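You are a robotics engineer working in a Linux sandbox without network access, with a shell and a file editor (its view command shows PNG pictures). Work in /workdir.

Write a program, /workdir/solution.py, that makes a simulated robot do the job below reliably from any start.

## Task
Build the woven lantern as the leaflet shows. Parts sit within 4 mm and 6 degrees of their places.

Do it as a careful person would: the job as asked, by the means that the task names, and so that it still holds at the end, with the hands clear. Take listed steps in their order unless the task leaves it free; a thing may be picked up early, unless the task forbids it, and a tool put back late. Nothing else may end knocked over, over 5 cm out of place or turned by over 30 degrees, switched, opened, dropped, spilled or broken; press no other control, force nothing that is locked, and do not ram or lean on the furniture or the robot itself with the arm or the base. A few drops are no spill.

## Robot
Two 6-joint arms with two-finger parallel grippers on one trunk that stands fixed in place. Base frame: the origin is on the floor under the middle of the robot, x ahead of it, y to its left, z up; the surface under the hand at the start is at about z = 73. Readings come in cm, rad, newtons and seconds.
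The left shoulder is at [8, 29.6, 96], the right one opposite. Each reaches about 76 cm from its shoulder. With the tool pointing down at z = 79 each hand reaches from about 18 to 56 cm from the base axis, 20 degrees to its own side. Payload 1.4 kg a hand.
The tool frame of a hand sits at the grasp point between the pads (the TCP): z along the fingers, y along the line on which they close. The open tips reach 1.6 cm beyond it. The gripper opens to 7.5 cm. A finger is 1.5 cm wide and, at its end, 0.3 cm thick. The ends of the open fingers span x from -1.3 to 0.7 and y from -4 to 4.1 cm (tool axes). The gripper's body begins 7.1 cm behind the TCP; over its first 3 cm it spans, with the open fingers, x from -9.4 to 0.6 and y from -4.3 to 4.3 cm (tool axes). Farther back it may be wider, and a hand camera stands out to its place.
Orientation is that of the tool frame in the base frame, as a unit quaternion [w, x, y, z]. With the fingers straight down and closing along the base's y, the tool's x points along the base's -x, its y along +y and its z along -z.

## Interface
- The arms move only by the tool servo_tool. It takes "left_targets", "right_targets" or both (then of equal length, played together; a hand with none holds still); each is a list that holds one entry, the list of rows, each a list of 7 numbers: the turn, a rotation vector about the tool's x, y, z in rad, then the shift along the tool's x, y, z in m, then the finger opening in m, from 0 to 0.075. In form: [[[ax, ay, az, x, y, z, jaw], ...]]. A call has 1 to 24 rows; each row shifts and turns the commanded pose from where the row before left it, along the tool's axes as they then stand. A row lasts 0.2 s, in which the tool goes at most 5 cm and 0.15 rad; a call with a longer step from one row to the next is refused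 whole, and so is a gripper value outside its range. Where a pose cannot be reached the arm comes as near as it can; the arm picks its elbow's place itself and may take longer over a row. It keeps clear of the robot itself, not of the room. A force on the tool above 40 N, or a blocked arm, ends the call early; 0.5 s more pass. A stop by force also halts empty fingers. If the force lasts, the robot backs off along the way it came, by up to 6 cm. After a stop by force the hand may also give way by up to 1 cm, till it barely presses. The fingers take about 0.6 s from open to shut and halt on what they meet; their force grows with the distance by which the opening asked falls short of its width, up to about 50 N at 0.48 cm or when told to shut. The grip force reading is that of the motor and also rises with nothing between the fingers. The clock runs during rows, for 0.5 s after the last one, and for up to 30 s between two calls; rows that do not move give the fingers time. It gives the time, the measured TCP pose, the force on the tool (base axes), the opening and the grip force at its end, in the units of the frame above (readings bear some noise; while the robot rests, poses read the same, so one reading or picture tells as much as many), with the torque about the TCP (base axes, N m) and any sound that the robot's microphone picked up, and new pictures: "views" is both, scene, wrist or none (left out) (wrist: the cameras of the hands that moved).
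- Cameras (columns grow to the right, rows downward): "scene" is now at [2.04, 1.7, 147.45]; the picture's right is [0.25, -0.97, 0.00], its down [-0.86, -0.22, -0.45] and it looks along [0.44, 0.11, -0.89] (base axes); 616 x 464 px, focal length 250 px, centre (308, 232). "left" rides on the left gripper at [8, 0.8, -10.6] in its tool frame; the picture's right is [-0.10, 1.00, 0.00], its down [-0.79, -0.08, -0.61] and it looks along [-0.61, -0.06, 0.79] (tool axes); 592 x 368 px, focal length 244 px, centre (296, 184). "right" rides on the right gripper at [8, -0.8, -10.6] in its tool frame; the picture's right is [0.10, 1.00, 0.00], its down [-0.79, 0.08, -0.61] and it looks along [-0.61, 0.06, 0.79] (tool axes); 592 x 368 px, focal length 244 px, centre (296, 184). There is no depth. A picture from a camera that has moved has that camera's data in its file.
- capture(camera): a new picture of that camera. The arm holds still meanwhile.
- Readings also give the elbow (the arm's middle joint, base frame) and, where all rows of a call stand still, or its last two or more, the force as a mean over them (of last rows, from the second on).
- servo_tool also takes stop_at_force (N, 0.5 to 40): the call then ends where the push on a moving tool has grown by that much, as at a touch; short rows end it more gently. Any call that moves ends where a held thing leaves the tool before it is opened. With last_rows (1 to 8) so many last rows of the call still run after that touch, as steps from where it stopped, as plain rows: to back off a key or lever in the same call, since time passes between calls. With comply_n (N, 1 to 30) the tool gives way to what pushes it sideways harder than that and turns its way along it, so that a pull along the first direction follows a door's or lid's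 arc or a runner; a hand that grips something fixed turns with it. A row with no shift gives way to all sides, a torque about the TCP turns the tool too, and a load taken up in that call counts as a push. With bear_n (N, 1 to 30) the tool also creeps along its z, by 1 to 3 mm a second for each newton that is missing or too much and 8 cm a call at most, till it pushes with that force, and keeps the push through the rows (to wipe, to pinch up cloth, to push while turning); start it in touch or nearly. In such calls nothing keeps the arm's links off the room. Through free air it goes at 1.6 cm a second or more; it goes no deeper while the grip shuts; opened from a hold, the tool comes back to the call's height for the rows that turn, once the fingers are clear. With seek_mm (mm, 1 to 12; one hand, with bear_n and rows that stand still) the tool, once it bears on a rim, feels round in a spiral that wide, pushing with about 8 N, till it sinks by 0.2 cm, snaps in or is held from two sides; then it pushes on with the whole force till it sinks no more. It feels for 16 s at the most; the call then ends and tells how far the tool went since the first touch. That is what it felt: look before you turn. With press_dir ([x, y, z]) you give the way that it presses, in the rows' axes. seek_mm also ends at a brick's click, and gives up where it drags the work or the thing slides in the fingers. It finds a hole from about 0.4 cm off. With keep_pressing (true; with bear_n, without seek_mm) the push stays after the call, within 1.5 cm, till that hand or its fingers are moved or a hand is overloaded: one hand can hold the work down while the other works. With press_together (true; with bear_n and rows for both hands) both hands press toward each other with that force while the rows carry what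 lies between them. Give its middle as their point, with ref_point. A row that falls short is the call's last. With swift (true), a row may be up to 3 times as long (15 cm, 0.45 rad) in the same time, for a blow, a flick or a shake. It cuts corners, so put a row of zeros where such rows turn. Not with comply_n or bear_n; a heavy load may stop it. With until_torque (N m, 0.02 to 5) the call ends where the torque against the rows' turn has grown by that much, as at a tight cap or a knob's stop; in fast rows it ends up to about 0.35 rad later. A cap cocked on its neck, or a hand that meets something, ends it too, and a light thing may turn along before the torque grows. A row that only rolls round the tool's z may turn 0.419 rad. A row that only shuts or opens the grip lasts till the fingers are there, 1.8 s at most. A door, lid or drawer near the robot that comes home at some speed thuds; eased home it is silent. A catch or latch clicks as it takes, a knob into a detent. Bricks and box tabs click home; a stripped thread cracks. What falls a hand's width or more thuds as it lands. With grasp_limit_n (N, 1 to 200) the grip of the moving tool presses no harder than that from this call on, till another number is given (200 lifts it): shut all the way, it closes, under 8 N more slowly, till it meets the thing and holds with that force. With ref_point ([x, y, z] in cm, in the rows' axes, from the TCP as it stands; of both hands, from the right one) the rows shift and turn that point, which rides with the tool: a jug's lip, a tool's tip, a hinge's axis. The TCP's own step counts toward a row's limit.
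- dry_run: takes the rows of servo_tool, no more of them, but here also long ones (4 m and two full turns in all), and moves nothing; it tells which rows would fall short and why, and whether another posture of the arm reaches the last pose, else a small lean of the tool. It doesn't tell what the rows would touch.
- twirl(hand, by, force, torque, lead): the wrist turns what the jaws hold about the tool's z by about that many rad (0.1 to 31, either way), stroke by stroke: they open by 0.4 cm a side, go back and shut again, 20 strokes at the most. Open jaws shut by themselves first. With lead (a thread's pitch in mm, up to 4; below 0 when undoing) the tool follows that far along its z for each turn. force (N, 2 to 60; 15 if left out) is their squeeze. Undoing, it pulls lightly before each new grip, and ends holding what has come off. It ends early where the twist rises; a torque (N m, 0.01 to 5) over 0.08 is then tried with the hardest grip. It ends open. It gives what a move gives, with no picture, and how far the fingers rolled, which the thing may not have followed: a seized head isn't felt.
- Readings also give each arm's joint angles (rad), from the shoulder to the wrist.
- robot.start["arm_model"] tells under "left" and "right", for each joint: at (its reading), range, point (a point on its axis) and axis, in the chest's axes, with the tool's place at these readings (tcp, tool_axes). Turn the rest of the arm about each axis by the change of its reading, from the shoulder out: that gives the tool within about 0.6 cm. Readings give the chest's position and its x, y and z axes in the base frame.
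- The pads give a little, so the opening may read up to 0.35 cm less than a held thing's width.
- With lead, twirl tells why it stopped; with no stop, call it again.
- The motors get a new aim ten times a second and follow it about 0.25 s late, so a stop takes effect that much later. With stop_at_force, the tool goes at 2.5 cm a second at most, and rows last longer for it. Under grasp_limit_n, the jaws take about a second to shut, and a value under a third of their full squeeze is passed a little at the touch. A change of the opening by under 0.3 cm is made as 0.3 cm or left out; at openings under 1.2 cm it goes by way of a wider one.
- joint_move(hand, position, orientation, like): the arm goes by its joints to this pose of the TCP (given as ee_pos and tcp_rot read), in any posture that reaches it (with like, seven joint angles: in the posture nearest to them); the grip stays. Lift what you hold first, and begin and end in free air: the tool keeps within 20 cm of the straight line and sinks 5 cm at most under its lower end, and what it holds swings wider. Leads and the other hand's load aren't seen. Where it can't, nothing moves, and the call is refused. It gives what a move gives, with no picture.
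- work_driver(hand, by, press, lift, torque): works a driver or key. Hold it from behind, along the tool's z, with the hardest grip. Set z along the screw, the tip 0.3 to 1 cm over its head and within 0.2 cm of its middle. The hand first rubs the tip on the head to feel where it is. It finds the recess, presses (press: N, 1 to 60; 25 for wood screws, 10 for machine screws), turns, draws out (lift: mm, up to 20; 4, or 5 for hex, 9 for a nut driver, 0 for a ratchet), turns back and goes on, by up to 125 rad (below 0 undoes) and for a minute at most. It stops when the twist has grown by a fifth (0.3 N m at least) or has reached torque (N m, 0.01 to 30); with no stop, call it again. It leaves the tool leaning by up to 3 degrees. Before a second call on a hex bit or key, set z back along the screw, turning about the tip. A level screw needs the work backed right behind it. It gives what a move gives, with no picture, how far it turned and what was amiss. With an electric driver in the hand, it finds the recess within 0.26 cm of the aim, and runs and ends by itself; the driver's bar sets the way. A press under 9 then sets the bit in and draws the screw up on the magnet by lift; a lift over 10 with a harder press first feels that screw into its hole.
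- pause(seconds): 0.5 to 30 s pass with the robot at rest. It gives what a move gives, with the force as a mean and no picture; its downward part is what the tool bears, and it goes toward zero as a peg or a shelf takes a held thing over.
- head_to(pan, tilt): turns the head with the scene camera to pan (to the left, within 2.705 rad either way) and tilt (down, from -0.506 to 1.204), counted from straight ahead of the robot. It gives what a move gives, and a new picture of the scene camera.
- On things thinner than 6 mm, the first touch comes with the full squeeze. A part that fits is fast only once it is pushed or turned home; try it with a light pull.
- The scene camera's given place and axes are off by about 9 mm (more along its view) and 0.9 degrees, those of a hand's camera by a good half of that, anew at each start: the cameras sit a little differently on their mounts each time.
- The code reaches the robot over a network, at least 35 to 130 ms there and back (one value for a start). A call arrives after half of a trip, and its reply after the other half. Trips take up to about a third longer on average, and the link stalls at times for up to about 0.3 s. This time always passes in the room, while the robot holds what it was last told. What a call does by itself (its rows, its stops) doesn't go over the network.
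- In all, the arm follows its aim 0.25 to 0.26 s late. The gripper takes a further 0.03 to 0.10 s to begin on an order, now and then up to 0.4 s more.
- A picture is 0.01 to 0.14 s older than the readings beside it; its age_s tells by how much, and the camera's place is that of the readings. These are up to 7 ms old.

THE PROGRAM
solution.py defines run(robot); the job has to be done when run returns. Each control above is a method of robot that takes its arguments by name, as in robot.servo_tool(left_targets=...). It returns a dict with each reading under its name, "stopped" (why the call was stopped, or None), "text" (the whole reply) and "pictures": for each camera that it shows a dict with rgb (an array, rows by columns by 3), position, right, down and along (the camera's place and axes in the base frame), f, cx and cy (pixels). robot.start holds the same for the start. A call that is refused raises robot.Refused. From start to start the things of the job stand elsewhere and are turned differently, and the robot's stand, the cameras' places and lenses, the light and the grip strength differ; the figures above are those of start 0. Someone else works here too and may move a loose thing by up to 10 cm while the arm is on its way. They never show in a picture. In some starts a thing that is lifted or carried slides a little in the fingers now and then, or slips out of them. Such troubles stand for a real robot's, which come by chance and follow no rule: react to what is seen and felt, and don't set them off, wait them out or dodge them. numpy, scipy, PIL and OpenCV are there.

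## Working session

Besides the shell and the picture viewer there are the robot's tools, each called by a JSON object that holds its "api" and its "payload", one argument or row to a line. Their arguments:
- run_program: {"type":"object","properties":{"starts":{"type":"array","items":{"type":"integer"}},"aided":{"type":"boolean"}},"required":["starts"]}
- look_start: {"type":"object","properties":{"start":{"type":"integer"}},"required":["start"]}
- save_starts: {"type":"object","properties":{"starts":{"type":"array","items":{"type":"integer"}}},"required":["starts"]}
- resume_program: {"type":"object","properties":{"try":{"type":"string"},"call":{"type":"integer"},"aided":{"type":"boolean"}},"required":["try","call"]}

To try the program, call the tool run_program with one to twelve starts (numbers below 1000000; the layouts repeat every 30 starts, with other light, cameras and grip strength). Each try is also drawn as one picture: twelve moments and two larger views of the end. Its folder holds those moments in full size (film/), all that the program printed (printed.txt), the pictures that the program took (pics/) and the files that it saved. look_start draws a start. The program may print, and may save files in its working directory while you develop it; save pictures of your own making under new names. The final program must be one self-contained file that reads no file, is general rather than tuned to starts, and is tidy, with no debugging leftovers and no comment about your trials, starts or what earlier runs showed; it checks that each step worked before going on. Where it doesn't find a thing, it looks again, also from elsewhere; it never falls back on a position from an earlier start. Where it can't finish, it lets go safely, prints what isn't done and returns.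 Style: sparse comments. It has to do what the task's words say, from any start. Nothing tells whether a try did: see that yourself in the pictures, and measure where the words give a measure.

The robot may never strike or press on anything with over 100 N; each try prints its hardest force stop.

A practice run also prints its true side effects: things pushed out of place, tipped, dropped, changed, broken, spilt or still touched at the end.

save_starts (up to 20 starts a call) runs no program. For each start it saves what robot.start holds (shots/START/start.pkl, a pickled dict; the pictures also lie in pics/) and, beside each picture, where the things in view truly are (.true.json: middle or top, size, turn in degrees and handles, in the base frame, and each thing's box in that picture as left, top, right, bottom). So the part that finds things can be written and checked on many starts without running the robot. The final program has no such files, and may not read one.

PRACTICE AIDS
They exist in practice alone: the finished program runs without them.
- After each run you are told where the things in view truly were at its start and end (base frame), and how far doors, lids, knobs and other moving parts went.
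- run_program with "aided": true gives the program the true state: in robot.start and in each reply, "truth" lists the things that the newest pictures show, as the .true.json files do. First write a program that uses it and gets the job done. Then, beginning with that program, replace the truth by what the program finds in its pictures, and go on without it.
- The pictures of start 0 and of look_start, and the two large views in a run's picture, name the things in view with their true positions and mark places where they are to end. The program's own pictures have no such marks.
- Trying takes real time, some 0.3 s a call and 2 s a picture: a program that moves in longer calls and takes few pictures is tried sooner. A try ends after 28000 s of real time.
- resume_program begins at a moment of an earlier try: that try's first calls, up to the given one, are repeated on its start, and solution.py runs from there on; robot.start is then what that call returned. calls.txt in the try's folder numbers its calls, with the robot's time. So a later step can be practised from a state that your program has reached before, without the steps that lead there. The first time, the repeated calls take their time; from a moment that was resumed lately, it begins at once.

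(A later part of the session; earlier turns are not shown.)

View /workdir/pics/a.png

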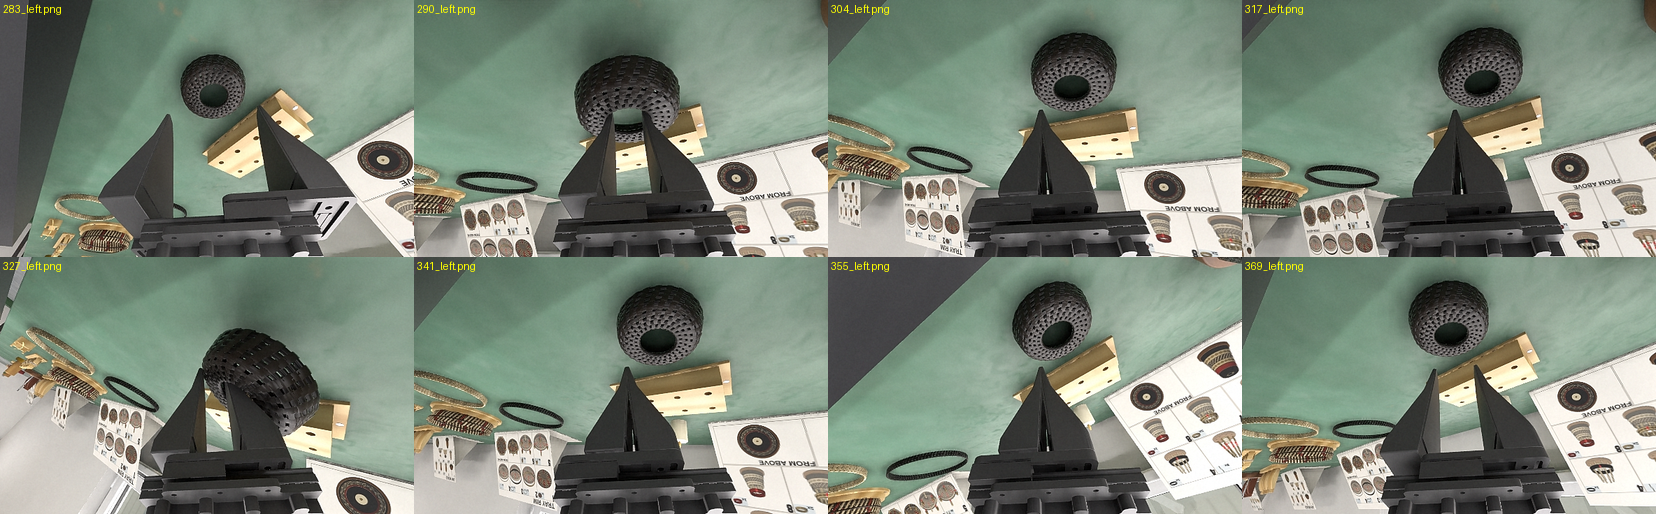

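```bash
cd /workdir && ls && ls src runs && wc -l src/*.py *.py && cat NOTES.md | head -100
```

```text
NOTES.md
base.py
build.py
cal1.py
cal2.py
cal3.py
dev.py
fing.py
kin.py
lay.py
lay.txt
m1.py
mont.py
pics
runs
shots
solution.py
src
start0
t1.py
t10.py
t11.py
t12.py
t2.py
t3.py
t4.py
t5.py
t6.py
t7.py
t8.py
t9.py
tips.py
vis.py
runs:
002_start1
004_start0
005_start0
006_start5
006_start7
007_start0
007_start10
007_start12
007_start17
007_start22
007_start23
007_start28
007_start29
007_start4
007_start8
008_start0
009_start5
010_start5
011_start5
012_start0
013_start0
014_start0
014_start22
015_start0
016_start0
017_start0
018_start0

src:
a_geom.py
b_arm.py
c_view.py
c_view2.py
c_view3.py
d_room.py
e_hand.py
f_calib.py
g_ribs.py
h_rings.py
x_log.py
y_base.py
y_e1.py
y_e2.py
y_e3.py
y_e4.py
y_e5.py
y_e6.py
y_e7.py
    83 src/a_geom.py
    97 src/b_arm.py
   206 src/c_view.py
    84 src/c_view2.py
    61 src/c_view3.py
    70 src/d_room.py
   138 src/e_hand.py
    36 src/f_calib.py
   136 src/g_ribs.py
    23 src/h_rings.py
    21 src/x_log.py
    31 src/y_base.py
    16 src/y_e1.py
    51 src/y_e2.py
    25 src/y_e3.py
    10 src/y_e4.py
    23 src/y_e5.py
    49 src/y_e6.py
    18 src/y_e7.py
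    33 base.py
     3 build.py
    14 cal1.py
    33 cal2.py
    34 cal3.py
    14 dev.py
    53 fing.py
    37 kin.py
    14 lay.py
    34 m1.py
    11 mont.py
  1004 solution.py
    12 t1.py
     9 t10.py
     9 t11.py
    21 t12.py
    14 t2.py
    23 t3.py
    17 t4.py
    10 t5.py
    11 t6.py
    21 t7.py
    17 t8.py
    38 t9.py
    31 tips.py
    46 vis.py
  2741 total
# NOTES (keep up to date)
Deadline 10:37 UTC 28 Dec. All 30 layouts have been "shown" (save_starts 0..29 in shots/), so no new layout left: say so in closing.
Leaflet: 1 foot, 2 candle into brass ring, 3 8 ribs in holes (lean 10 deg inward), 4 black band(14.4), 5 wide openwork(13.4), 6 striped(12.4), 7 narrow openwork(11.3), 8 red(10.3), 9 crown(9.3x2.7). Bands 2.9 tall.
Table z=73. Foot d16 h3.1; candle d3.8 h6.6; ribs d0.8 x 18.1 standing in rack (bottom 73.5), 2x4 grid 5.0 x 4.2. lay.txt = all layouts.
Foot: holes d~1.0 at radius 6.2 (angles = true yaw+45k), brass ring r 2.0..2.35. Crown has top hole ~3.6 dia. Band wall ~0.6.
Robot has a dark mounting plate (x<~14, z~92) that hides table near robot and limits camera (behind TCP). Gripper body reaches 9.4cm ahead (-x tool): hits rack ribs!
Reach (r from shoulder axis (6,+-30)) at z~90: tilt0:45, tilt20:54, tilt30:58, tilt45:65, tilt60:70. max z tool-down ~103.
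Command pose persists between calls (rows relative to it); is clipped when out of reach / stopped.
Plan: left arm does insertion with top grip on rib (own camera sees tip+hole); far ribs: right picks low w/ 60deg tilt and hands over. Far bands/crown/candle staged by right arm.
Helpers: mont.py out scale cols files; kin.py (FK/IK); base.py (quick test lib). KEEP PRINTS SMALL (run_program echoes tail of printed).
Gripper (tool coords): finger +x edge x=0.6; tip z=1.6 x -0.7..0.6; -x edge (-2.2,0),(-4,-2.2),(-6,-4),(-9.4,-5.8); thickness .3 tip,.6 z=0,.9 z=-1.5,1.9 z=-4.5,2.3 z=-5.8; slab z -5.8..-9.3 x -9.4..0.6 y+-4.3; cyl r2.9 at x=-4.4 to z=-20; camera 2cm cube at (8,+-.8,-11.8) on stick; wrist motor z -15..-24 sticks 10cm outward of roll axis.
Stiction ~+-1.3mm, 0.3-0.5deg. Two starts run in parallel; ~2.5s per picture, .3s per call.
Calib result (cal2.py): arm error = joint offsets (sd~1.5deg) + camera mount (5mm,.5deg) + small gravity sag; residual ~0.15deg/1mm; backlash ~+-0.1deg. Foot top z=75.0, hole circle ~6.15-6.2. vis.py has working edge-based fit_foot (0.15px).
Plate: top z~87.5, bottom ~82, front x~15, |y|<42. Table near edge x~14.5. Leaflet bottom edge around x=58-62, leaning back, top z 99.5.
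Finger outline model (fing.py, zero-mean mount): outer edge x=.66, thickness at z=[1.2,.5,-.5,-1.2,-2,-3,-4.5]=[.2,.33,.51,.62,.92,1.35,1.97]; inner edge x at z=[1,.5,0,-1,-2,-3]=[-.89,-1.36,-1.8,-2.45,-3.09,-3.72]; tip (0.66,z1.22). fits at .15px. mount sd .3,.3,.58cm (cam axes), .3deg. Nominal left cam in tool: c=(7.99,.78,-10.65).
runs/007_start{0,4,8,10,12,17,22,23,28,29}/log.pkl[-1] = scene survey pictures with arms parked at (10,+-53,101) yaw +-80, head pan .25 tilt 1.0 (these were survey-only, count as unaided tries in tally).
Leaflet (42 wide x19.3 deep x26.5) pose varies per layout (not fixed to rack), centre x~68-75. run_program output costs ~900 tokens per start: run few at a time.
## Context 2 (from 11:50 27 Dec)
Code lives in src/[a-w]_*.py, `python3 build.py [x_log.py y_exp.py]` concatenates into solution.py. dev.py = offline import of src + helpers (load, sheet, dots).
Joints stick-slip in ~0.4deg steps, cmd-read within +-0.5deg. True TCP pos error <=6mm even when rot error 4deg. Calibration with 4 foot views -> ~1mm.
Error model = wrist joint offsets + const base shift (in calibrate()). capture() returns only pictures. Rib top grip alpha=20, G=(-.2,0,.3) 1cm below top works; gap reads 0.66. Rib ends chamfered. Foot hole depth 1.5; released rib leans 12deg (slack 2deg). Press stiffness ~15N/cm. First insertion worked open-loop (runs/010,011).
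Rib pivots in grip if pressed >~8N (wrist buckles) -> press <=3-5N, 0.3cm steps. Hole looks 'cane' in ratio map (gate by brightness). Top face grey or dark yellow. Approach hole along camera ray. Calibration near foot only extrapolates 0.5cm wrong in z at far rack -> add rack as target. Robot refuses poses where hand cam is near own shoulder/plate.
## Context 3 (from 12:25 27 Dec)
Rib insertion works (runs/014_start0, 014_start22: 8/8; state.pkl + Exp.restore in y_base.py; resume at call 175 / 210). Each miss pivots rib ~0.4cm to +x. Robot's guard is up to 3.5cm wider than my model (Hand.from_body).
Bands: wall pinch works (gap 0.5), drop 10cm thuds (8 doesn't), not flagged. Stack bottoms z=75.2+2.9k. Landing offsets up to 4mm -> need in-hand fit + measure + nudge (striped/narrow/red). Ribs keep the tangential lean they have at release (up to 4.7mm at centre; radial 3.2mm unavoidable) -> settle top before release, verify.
```

```bash
cd /workdir && cat src/a_geom.py src/b_arm.py
```

```text
"""Builds the woven lantern. Lengths are in cm, poses are 4x4 matrices in the base frame."""
import cv2
import numpy as np
from scipy import ndimage
from scipy.optimize import least_squares
from scipy.sparse.csgraph import dijkstra
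from scipy.spatial.transform import Rotation

TABLE = 73.0
FOOT_R, FOOT_TOP = 8.0, 75.0
HOLE_CIRCLE, HOLE_R, HOLE_DEPTH = 6.15, 0.49, 1.5
LEAN = np.radians(10)
RIB_R, RIB_LEN = 0.4, 18.1
RACK_TOP, RACK_DEPTH = 76.45, 2.95
RACK_BLOCK, RACK_PLATE = np.array([4.34, 8.23, 0]), np.array([4.64, 9.52, 0])
RACK_HOLES = np.array([(x, y, 0) for x in (-2.5, 2.5) for y in (-6.3, -2.1, 2.1, 6.3)])
X, Y, Z = np.eye(3)


class Trouble(Exception):
    """A step did not work."""


def unit(v):
    return v / np.linalg.norm(v, axis=-1, keepdims=True)


def turn(v):
    return Rotation.from_rotvec(v).as_matrix()


def turn_of(R):
    return Rotation.from_matrix(R).as_rotvec()


def pose(p=(0, 0, 0), R=np.eye(3)):
    T = np.eye(4)
    T[:3, :3], T[:3, 3] = R, p
    return T


def inv(T):
    return pose(-T[:3, :3].T @ T[:3, 3], T[:3, :3].T)


def apply(T, P):
    return np.asarray(P) @ np.swapaxes(T[..., :3, :3], -1, -2) + (T[..., None, :3, 3] if T.ndim > 2 else T[:3, 3])


def nudged(T, v):
    """T turned about its own origin by v[:3] and shifted by v[3:], both along the outer axes."""
    return pose(T[:3, 3] + v[3:], turn(v[:3]) @ T[:3, :3])


def shifted(T, d):
    return pose(T[:3, 3] + d, T[:3, :3])


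def offset(A, B):
    return np.r_[turn_of(B[:3, :3] @ A[:3, :3].T), B[:3, 3] - A[:3, 3]]


def level(angle):
    return np.stack([np.cos(angle), np.sin(angle), 0 * np.asarray(angle)], -1)


def around(n):
    return level(np.arange(n) * 2 * np.pi / n)


def heading(v):
    return np.arctan2(v[..., 1], v[..., 0])


def attitude(yaw, tilt):
    """Fingers down, then swung by tilt toward the direction yaw."""
    return turn(yaw * Z) @ turn(-tilt * Y) @ np.diag([-1.0, 1, -1])


def line(a, b, step):
    return np.linspace(a, b, int(np.linalg.norm(np.subtract(b, a)) / step) + 2)


JOINTS = [0, 1, 3, 4, 5, 6]
LEVER = np.array([45, 45, 35, 25, 25, 12.0])
FINGER_Z = np.array([-5.8, -4.5, -3, -2, -1.2, -0.5, 0.5, 1.2, 1.6])
FINGER_THICK = np.array([2.3, 1.97, 1.35, 0.92, 0.62, 0.51, 0.33, 0.2, 0.2])
FINGER_BACK = np.array([-9.4, -6.9, -4.9, -3.8, -3.1, -2.6, -1.6, -0.9, -0.7])
FINGER_FRONT = 0.66


def hand_balls(gap):
    """Balls (x, y, z, radius) in the tool frame that fill the gripper."""
    balls = []
    for z in (1.35, 0.8, 0.2, -0.5, -1.3, -2.2, -3.2, -4.2, -5.2):
        thick = np.interp(z, FINGER_Z, FINGER_THICK)
        r = max(thick / 2, 0.17)
        for x in line(FINGER_FRONT - r, np.interp(z, FINGER_Z, FINGER_BACK) + r, max(0.7, 2 * r)):
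            balls += [(x, s * (gap / 2 + r), z, r) for s in (-1, 1)]
    wide = max(4.3, gap / 2 + 2.3) - 1
    balls += [(x, y, z, 1) for x in line(-8.4, -0.4, 2.1) for y in line(-wide, wide, 2.3) for z in (-6.8, -8.6)]
    balls += [(-4.4, 0, z, 3.1) for z in (-12, -15, -18)]
    balls += [(x, 0, z, 1.2) for x, z in ((0, -13), (2.5, -13), (5, -12.6))]
    return np.array(balls + [(8, 0, -11.8, 2.3)])


class Arm:
    """Kinematics of one arm. Its angles q are true ones: the readings plus the calibrated errors."""

    def __init__(self, start, side):
        model, chest = start["arm_model"][side], np.array(start["chest position"])
        self.at, self.range = np.array(model["at"])[JOINTS], np.array(model["range"])[JOINTS]
        self.point, self.axis = np.array(model["point"])[JOINTS] + chest, unit(np.array(model["axis"])[JOINTS])
        self.tool0 = pose(model["tcp"] + chest, turn(turn_of(np.array(model["tool_axes"]).T)))
        self.cross = np.cross(np.eye(3), self.axis[:, None])
        self.zero, self.sag, self.shift = np.zeros(6), np.zeros(6), np.zeros(3)

    def links(self, q):
        a = (np.asarray(q) - self.at)[..., None, None]
        L = np.zeros(a.shape[:-2] + (4, 4))
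        R = np.eye(3) + np.sin(a) * self.cross + (1 - np.cos(a)) * (self.cross @ self.cross)
        L[..., :3, :3], L[..., :3, 3], L[..., 3, 3] = R, self.point - np.einsum("...ij,...j", R, self.point), 1
        L[..., 0, :3, 3] += self.shift
        for i in range(1, 6):
            L[..., i, :, :] = L[..., i - 1, :, :] @ L[..., i, :, :]
        return L

    def fk(self, q):
        return self.links(q)[..., 5, :, :] @ self.tool0

    def skeleton(self, q):
        L = self.links(q)
        R = L[..., :3, :3]
        points = np.einsum("...ij,...j", R, self.point) + L[..., :3, 3]
        return L[..., 5, :, :] @ self.tool0, points, np.einsum("...ij,...j", R, self.axis)

    def weight(self, q):
        """Gravity's torque on each joint in N m."""
        T, P, A = self.skeleton(q)
        masses = (P[2], 1.2, 2), (P[3], 1.0, 3), (P[4], 0.5, 4), (apply(T, [-4.4, 0, -11]), 0.9, 6)
        return sum(0.098 * m * np.sum(np.cross(Z, c - P) * A, 1) * (np.arange(6) < n) for c, m, n in masses)

    def true_angles(self, read):
        return read + self.zero + self.sag * self.weight(read)

    def read_angles(self, q):
        return q - self.zero - self.sag * self.weight(q - self.zero)

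    def bearing(self, p):
        return heading(np.asarray(p)[:2] - self.point[0, :2])

    def ik(self, goal, q=None, spare=0.06):
        """Angles that give the pose and keep `spare` from the joints' ends, or None."""
        if q is None:
            q = np.array([-self.bearing(goal[:3, 3]), 0.4, 1.5, 0.9, np.pi / 2, 0])
        low, high = (self.range + self.zero[:, None] + [spare, -spare]).T
        low[2] += 3 * spare
        for _ in range(40):
            T, P, A = self.skeleton(q)
            e = offset(T, goal) * [20, 20, 20, 1, 1, 1]
            if np.abs(e).max() < 0.005:
                return q
            J = np.r_[20 * A.T, np.cross(A, T[:3, 3] - P).T]
            dq = np.linalg.solve(J.T @ J + 0.3 * np.eye(6), J.T @ e)
            q, before = np.clip(q + dq * min(1, 0.5 / np.abs(dq).max()), low, high), q
            if np.abs(q - before).max() < 1e-5:
                break
        return None

    def balls(self, q, tool_balls):
        """Centres and radii of balls that fill the forearm, the wrist and what rides on the tool."""
        T, P, A = self.skeleton(q)
        elbow, wrist, bend = P[..., 2, :], P[..., 3, :], P[..., 4, :]
        out = A[..., 4, :]
        limb = [(elbow + u * (wrist - elbow), 4.8 - 1.3 * u) for u in np.linspace(0, 1, 6)]
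        limb += [(bend, 3.6), (bend + 3 * out, 3.6), ((bend + wrist) / 2, 3.6), (bend - 4 * out, 3.2)]
        centres = np.stack([c for c, _ in limb], -2)
        return np.concatenate([centres, apply(T, tool_balls[:, :3])], -2), np.r_[[r for _, r in limb], tool_balls[:, 3]]
```

```bash
cd /workdir && cat src/c_view.py src/c_view2.py src/c_view3.py
```

```text
class View:
    """A picture together with the pose of the camera that took it."""

    def __init__(self, picture, T=None):
        self.rgb = picture["rgb"].astype(np.float32)
        self.f, self.centre = picture["f"], np.array([picture["cx"], picture["cy"]]) - 0.5
        axes = np.stack([picture["right"], picture["down"], picture["along"]], 1)
        self.T = pose(picture["position"], turn(turn_of(axes))) if T is None else T
        self.red = self.rgb[..., 0]
        self.green = self.rgb[..., 1] - self.red
        table = self.rgb[self.green > 0.6 * np.percentile(self.green, 95)].mean(0)
        self.cane = self.rgb[..., 1] - 1.08 * table[1] / table[2] * self.rgb[..., 2]

    @property
    def eye(self):
        return self.T[:3, 3]

    def pixel(self, P):
        p = (P - self.eye) @ self.T[:3, :3]
        return self.centre + self.f * p[..., :2] / np.maximum(p[..., 2:], 1e-3)

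    def ray(self, u):
        u = (np.asarray(u) - self.centre) / self.f
        return unit(np.concatenate([u, np.ones(u.shape[:-1] + (1,))], -1) @ self.T[:3, :3].T)

    def on_level(self, u, z):
        ray = self.ray(u)
        return self.eye + ray * (z - self.eye[2]) / ray[..., 2:]

    def look(self, image, P):
        return sample(image, self.pixel(P))


def sample(image, u):
    return ndimage.map_coordinates(image, [u[..., 1], u[..., 0]], order=1, cval=np.nan)


def find_edges(image, u, normal, reach):
    """How far along each normal the image rises most steeply, and by how much."""
    steps = np.arange(-reach - 1, reach + 1.01, 0.25)
    profile = sample(image, u[:, None] + steps[:, None] * normal[:, None])
    rise = np.nan_to_num(profile[:, 6:] - profile[:, :-6])
    best, near = rise.argmax(1), np.arange(-6, 7)
    height = rise.max(1)
    window = np.take_along_axis(rise, np.clip(best[:, None] + near, 0, rise.shape[1] - 1), 1)
    weight = np.maximum(window - height[:, None] / 2, 0)
    return steps[best + 3] + 0.25 * (weight @ near) / (weight.sum(1) + 1e-9), height


def fit_outline(view, T, outline, reaches, spread, pivot=np.zeros(3)):
    """Moves a model from pose T until its outline lies on the picture's edges.

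    outline(eye, reach) yields (image, least rise, points, tangents, directions of the rise) in the model's
    frame; spread is how far it may turn about its pivot and shift. Returns the pose, its information matrix
    and the share of outline points that found their edge.
    """
    T = T @ pose(pivot)
    first, prior = T, np.diag(1 / np.square(spread))
    for reach in reaches:
        found, wanted = [], 0
        for image, least, P, along, rising in outline(apply(inv(T), view.eye) + pivot, reach):
            P = P - pivot
            u = view.pixel(apply(T, P))
            normal = unit(view.pixel(apply(T, P + 0.01 * along)) - u + 1e-12)[:, ::-1] * [1, -1]
            normal *= np.sign(np.sum(normal * (view.pixel(apply(T, P + 0.01 * rising)) - u), 1))[:, None]
            shift, rise = find_edges(image, u, normal, reach)
            found.append(np.c_[P, u + shift[:, None] * normal, normal][rise > least])
            wanted += np.isfinite(sample(image, u)).sum()
        P, edge, normal = np.split(np.vstack(found), [3, 5], 1)
        for _ in range(4):
            world = apply(T, P)
            u, depth = view.pixel(world), (world - view.eye) @ view.T[:3, 2]
            miss = np.sum((edge - u) * normal, 1)
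            slope = np.c_[view.f * normal, -np.sum(normal * (u - view.centre), 1)] / depth[:, None] @ view.T[:3, :3].T
            J = np.c_[np.cross(world - T[:3, 3], slope), slope]
            weight = 4 / (1 + (miss / (0.25 * reach)) ** 2)
            information = J.T @ (J * weight[:, None])
            T = nudged(T, np.linalg.solve(information + prior, J.T @ (weight * miss) - prior @ offset(first, T)))
    return T @ pose(-pivot), information, np.sum(np.abs(miss) < 1) / max(wanted, 20)


def rim(centre, radius, n):
    """Points, tangents and outward directions of a level circle."""
    out = around(n)
    return centre + radius * out, np.cross(Z, out), out


def fit_fingers(view, gap):
    """The tool's pose, and its information matrix, from the outline of the open fingers.

    The view's pose is that of the camera in the tool frame, as it is read.
    """
    image, curves = np.log(view.rgb.max(2) + 10), []
    for s in (-1, 1):
        z = np.linspace(1, -4.2, 24)
        curves.append((np.c_[FINGER_FRONT + 0 * z, s * (gap / 2 + np.interp(z, FINGER_Z, FINGER_THICK)), z], s * Y))
        z = np.linspace(1, -2.8, 16)
        x = np.interp(z, [-3, -2, -1, 0, 0.5, 1], [-3.72, -3.09, -2.45, -1.8, -1.36, -0.89])
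        curves.append((np.c_[x, s * gap / 2 + 0 * z, z], -s * Y))
        curves.append((np.array([[FINGER_FRONT, s * (gap / 2 + y), 1.22] for y in (0.1, 0.15, 0.2)]), X + Z))
    P = np.vstack([c for c, _ in curves])
    along = np.vstack([np.gradient(c, axis=0) for c, _ in curves])
    out = np.vstack([unit(d) + 0 * c for c, d in curves])
    grid = np.mgrid[-1.2:1.21:0.15, -1.2:1.21:0.15, -1.8:1.81:0.3].reshape(3, -1).T @ view.T[:3, :3].T
    soft, moved = cv2.GaussianBlur(image, (0, 0), 1.5), P + grid[:, None]
    contrast = view.look(soft, moved + 0.17 * out) - view.look(soft, moved - 0.17 * out)
    guess = grid[np.nansum(np.clip(contrast, -0.6, 0.6), 1).argmax()]
    outline = lambda eye, reach: [(image, 0.2, P, along, out)]
    return fit_outline(view, pose(guess), outline, (6, 4, 3, 2, 2), [0.007] * 3 + [0.6] * 3)


def foot_outline(view):
    def outline(eye, reach):
        P, along, out = rim(np.zeros(3), FOOT_R, 96)
        P[out @ eye > FOOT_R, 2] = TABLE - FOOT_TOP
        yield view.green, 15, P, along, out
        if reach < 6:
            for hole in HOLE_CIRCLE * around(8):
                yield (view.red, 25, *rim(hole, HOLE_R, 16))
    return outline


def find_foot(view, near, reach=5):
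    """The foot's pose (origin on its top, x toward a hole), the information matrix and the fit's quality."""
    grid = np.mgrid[-reach:reach:0.25, -reach:reach:0.25].reshape(2, -1).T
    spots = np.c_[grid + near[:2, 3], np.full(len(grid), FOOT_TOP)][:, None]
    brown = np.clip(-view.green / 20, -1, 1)
    contrast = view.look(brown, spots + 7.4 * around(48)) - view.look(brown, spots + 8.6 * around(48))
    T = pose(spots[np.nansum(contrast, 1).argmax(), 0])
    T = fit_outline(view, T, foot_outline(view), (9, 6), [0.03] * 3 + [2] * 3)[0]
    yaws = np.radians(np.arange(0, 45, 1.0))
    holes = HOLE_CIRCLE * level(yaws[:, None] + np.arange(8) * np.pi / 4)
    darkness = np.nanmean(view.look(cv2.GaussianBlur(view.red, (0, 0), 2), apply(T, holes)), 1)
    T = T @ pose(R=turn(yaws[np.nan_to_num(darkness, nan=255).argmin()] * Z))
    return fit_outline(view, T, foot_outline(view), (4, 3, 2, 2), [0.1] * 3 + [2] * 3)


def rack_outline(view):
    def outline(eye, reach):
        for out in around(4):
            u = np.linspace(-0.92, 0.92, 24)[:, None]
            along, outward = np.cross(Z, out) + 0 * u, out + 0 * u
            top, plate = (out + u * along) * RACK_BLOCK, (out + u * along) * RACK_PLATE
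            facing = out @ (eye - out * RACK_PLATE)
            if facing > 2:
                yield view.red, 20, top, along, -outward
                yield view.green, 15, plate + (TABLE - RACK_TOP) * Z, along, outward
            elif -facing > eye[2] * (out @ (out * (RACK_PLATE - RACK_BLOCK))) / 2.5:
                yield view.green, 15, top, along, outward
            elif facing < 0:
                yield view.green, 15, plate + (TABLE + 0.6 - RACK_TOP) * Z, along, outward
    return outline


def find_rack(view, near, reach=3):
    """The rack's pose (origin in the middle of its top), the information matrix and the fit's quality."""
    grid = np.mgrid[-reach:reach:0.25, -reach:reach:0.25, 0:1].reshape(3, -1).T[:, None]
    wood, scores, guesses = np.clip(-view.green / 20, -1, 1) + view.red / 128, [], []
    images, _, P, _, rising = zip(*rack_outline(view)(apply(inv(near), view.eye), 0))
    inward = np.vstack([d if image is view.red else -d for image, d in zip(images, rising)])
    for yaw in np.linspace(-0.12, 0.12, 7):
        guesses.append(near @ pose(R=turn(yaw * Z)))
        inside, outside = (view.look(wood, grid + apply(guesses[-1], np.vstack(P) + d * inward)) for d in (0.4, -0.4))
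        scores.append(np.nansum(inside - outside, 1))
    i, j = np.unravel_index(np.argmax(scores), np.shape(scores))
    T = fit_outline(view, shifted(guesses[i], grid[j, 0]), rack_outline(view), (7, 5), [0.03] * 3 + [2] * 3)[0]
    return fit_outline(view, T, rack_outline(view), (4, 3, 2, 2), [0.1] * 3 + [2] * 3)


def turned_like(T, other):
    """The foot's pose T, with its holes numbered as in the other pose."""
    eighths = np.round(offset(T, other)[2] / (np.pi / 4))
    return T @ pose(R=turn(eighths * np.pi / 4 * Z))


def whitener(information, jitter):
    covariance = np.linalg.inv(information + 1e-6 * np.eye(6)) + np.diag(np.square(jitter))
    return np.linalg.cholesky(np.linalg.inv(covariance)).T


def calibrate(arm, mount, fingers, sightings, marks, doubt):
    """Fits the joints' errors and the camera's mount to sightings of marks that stand on the table.

    Returns the mount, the marks' poses and the misfit.
    """
    spread = np.r_[[0.012] * 3, [0.05] * 3, [0.002] * 4, [0.007] * 3, [0.5] * 3, [1.5] * 3, doubt * len(marks)]
    seen_tool, finger_weights = fingers[0], whitener(fingers[1], [0.002] * 3 + [0.02] * 3)
    usual = np.mean([s[1] for s in sightings], 0)

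    def unpack(x):
        arm.zero, arm.sag, arm.shift = x[:6], np.r_[0, x[6:10], 0], x[16:19]
        return nudged(mount, x[10:16]), [nudged(T, np.r_[0, 0, d, 0]) for T, d in zip(marks, x[19:].reshape(-1, 3))]

    def misses(x):
        camera, poses = unpack(x)
        out = [x / spread, finger_weights @ offset(seen_tool, mount @ inv(camera))]
        out.append((offset(arm.fk(usual), arm.fk(arm.true_angles(usual)))[3:] + arm.shift) / 0.3)
        for mark, read, believed, seen, information in sightings:
            expected = believed @ inv(arm.fk(arm.true_angles(read)) @ camera) @ poses[mark]
            out.append(whitener(information, [0.003] * 3 + [0.1] * 3) @ offset(turned_like(seen, expected), expected))
        return np.concatenate(out)

    fit = least_squares(misses, np.zeros(len(spread)), x_scale=spread, loss="soft_l1", f_scale=2, max_nfev=12)
    return (*unpack(fit.x), np.sqrt(np.mean(fit.fun[len(spread) + 9:] ** 2)))


def caneness(view):
    return np.clip((view.cane / (view.rgb[..., 1] + 8) - 0.05) / 0.17, 0, 1)


def rib_score(view, image, tops, tips):
    """How well ribs with these ends match the picture: along their length, at the top and at the tip."""
    down = unit(tips - tops)[..., None, :]
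    tops, tips = tops[..., None, :], tips[..., None, :]

    def mean(P):
        values = view.look(image, P)
        return np.nansum(values, -1) / np.maximum(np.isfinite(values).sum(-1), 1)

    def facing(end, side):
        face = RIB_R * np.cross(side, down)
        return end + face * np.sign(np.sum(face * (view.eye - end), -1, keepdims=True))

    body = tops + down * np.linspace(0.5, np.linalg.norm(tips - tops, axis=-1).max() - 0.5, 16)[:, None]
    side, steps = unit(np.cross(down, body - view.eye)), np.array([0.15, 0.35, 0.6])[:, None] * down
    length = sum(mean(body + 0.2 * s * side) - mean(body + 0.62 * s * side) for s in (-1, 1)) / 2
    top, tip = facing(tops, side[..., :1, :]), facing(tips, side[..., -1:, :])
    return length, mean(top + steps) - mean(top - steps), mean(tip - 2 * steps) - mean(tip + 2 * steps)


def rib_outline(view, shown, top=True):
    """The outline of a rib whose origin is its tip, from `shown` cm above the tip upward."""
    def outline(eye, reach):
        face = unit(eye * [1, 1, 0])
        side, out = np.cross(Z, face), level(heading(face) + np.linspace(-0.8, 0.8, 7))
        axis = np.linspace(shown + 0.6, RIB_LEN - 2.5, 30)[:, None] * Z
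        for s in (-1, 1):
            yield view.cane, 8, axis + s * RIB_R * side, Z + 0 * axis, -s * side + 0 * axis
        if top:
            yield view.rgb[..., 2], 12, (RIB_R - 0.07) * out + RIB_LEN * Z, np.cross(Z, out), Z + 0 * out
        if shown == 0:
            yield view.cane, 8, (RIB_R - 0.03) * out + 0.1 * Z, np.cross(Z, out), Z + 0 * out
    return outline


def upright(tip, top, like=np.eye(3)):
    """The pose of a rib from its ends, turned as little as may be from the axes `like`."""
    up = unit(top - tip)
    axis = np.cross(like[:, 2], up)
    return pose(tip, turn(unit(axis + 1e-12) * np.arctan2(np.linalg.norm(axis), like[:, 2] @ up)) @ like)


def find_standing_rib(view, rib, reach=1.4):
    """The pose of a rib whose tip is known, as at the bottom of a hole, and how sure that is."""
    lean = np.mgrid[-reach:reach + 0.01:0.07, -reach:reach + 0.01:0.07].reshape(2, -1).T
    tip, tops = rib[:3, 3], apply(rib, np.c_[lean, np.full(len(lean), RIB_LEN)])
    length, top, _ = rib_score(view, caneness(view), tops, (tops + tip) / 2)
    best = np.argmax(length + top - 0.3 * np.linalg.norm(lean, axis=1))
    guess = upright(tip, tops[best], rib[:3, :3])
    T = fit_outline(view, guess, rib_outline(view, 5), (4, 3, 2), [0.02] * 3 + [0.1, 0.1, 0.01])[0]
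    return T, min(length[best] + top[best], 2 * length[best] + 0.5)


def find_held_rib(view, tool, held):
    """The rib's pose in the tool frame, looked for round the pose `held`, and the fit's quality."""
    swing, slide, across = np.mgrid[-0.3:0.3:0.008, -1.6:1.61:0.1, -0.02:0.021:0.008].reshape(3, -1)
    up = Rotation.from_rotvec(np.c_[across, swing, 0 * swing]).apply(held[:3, 2])
    tops = apply(held, (RIB_LEN - 1) * Z) + (1 + slide[:, None]) * up
    image = caneness(view)
    image[:80] *= np.clip(view.red[:80] / 30 - 2, 0, 1)
    ends = apply(tool, tops), apply(tool, tops - RIB_LEN * up)
    length, top, tip = rib_score(view, image, *ends)
    lighter = rib_score(view, -1.6 * np.log(view.red + 20), *ends)[1]
    top = np.tanh(1.3 * np.maximum(top, lighter)) - 0.25 * np.minimum(np.abs(slide), 0.4)
    best = np.argmax(length + top + tip - 0.5 * np.abs(swing) - 0.15 * slide)
    guess = tool @ upright(tops[best] - RIB_LEN * up[best], tops[best], held[:3, :3])
    T, _, quality = fit_outline(view, guess, rib_outline(view, 0, False), (3, 2, 2), [0.02] * 3 + [0.03] * 3,
                                (RIB_LEN - 1) * Z)
    return inv(tool) @ T, min(quality, tip[best])


def find_hole(view, hole):
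    grid = hole + np.mgrid[-1:1.01:0.1, -1:1.01:0.1, 0:1].reshape(3, -1).T[:, None]
    contrast = np.nanmean(np.nan_to_num(view.look(view.red, grid + 0.7 * around(12)), nan=100), 1)
    contrast -= np.nan_to_num(view.look(view.red, grid + 0.25 * around(6)), nan=255).mean(1)
    outline = lambda eye, reach: [(view.red, 25, *rim(np.zeros(3), HOLE_R, 24))]
    T, _, quality = fit_outline(view, pose(grid[contrast.argmax(), 0]), outline, (3, 2, 2), [1e-4] * 3 + [0.3, 0.3, 1e-3])
    return T[:3, 3], quality


class Shape:
    """A round part: all that lies within `skin` of its profile, a chain of (radius, height) points."""

    def __init__(self, profile, skin, dark=False):
        self.profile, self.skin, self.dark = np.array(profile, float), skin, dark
        self.radius, self.height = self.profile.max(0) + skin

    def hoops(self, step):
        return np.vstack([line(a, b, step)[:-1] for a, b in zip(self.profile, self.profile[1:])] + [self.profile[-1]])

    def distance(self, P):
        flat = np.stack([np.linalg.norm(P[..., :2], axis=-1), P[..., 2]], -1)
        return np.min([rod(a, b, self.skin)(flat) for a, b in zip(self.profile, self.profile[1:])], 0)

    def solid(self, T):
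        return lambda P: self.distance(apply(inv(T), P))

    def balls(self, T):
        P = np.vstack([z * Z + r * around(int(6 * r) + 1) for r, z in self.hoops(1.5)])
        return np.c_[apply(T, P), np.full(len(P), self.skin + 0.1)]

    def edges(self, eye, n=64):
        """Points of the silhouette, tangents, and directions that lead off the part."""
        r, z = self.hoops(0.8 if self.radius < 3 else 3).T[..., None, None]
        centres = (r * around(n) + z * Z).reshape(-1, 3)
        along, ray = np.cross(Z, centres), unit(centres - eye)
        off = unit(np.cross(along, ray) + 1e-9)
        P, along, ray, off = (np.r_[a, b] for a, b in ((centres, centres), (along, along), (ray, ray), (off, -off)))
        P = P + self.skin * off
        depths = line(-2 * self.radius - 2, 2 * self.radius + 2, 0.3)[:, None, None]
        seen = self.distance(P + depths * ray).min(0) > -0.015
        seen &= self.distance(P + 0.25 * off + depths * ray).min(0) > 0.15
        return P[seen], unit(along[seen] + 1e-9), off[seen]


def band(k):
    return Shape([(6.93 - 0.513 * k, 0.26), (6.52 - 0.513 * k, 2.64)], 0.255, dark=k == 0)


BANDS = ["black band", "wide openwork band", "striped band", "narrow openwork band", "red band"]
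SHAPES = {name: band(k) for k, name in enumerate(BANDS)}
SHAPES["crown"] = Shape([(4.38, 0.27), (4.1, 1.8), (3.4, 2.35), (2.05, 2.43)], 0.27, dark=True)
SHAPES["candle"] = Shape([(0.1, 0.15), (1.75, 0.15), (1.75, 4.85), (0.1, 4.85)], 0.15)


def part_outline(view, shape):
    image = view.rgb.max(2) if shape.dark else view.green
    return lambda eye, reach: [(image, 10, *shape.edges(eye))]


def find_part(view, shape, near, reach=3.0):
    """The pose of a round part that lies on the table near a place, and the fit's quality."""
    grid = np.mgrid[-reach:reach:0.25, -reach:reach:0.25, 0:1].reshape(3, -1).T[:, None] + near[:3, 3]
    P, _, off = shape.edges(view.eye - near[:3, 3], 40)
    table = np.clip(view.green / 20, 0, 1) + shape.dark * np.clip(view.rgb.max(2) / 60, 0, 2)
    contrast = view.look(table, grid + P + 0.3 * off) - view.look(table, grid + P - 0.25 * off)
    guess = pose(grid[np.nansum(contrast, 1).argmax(), 0])
    T, _, quality = fit_outline(view, guess, part_outline(view, shape), (5, 4, 3, 3), [0.005] * 3 + [1, 1, 0.3])
    return pose(T[:3, 3]), quality
```

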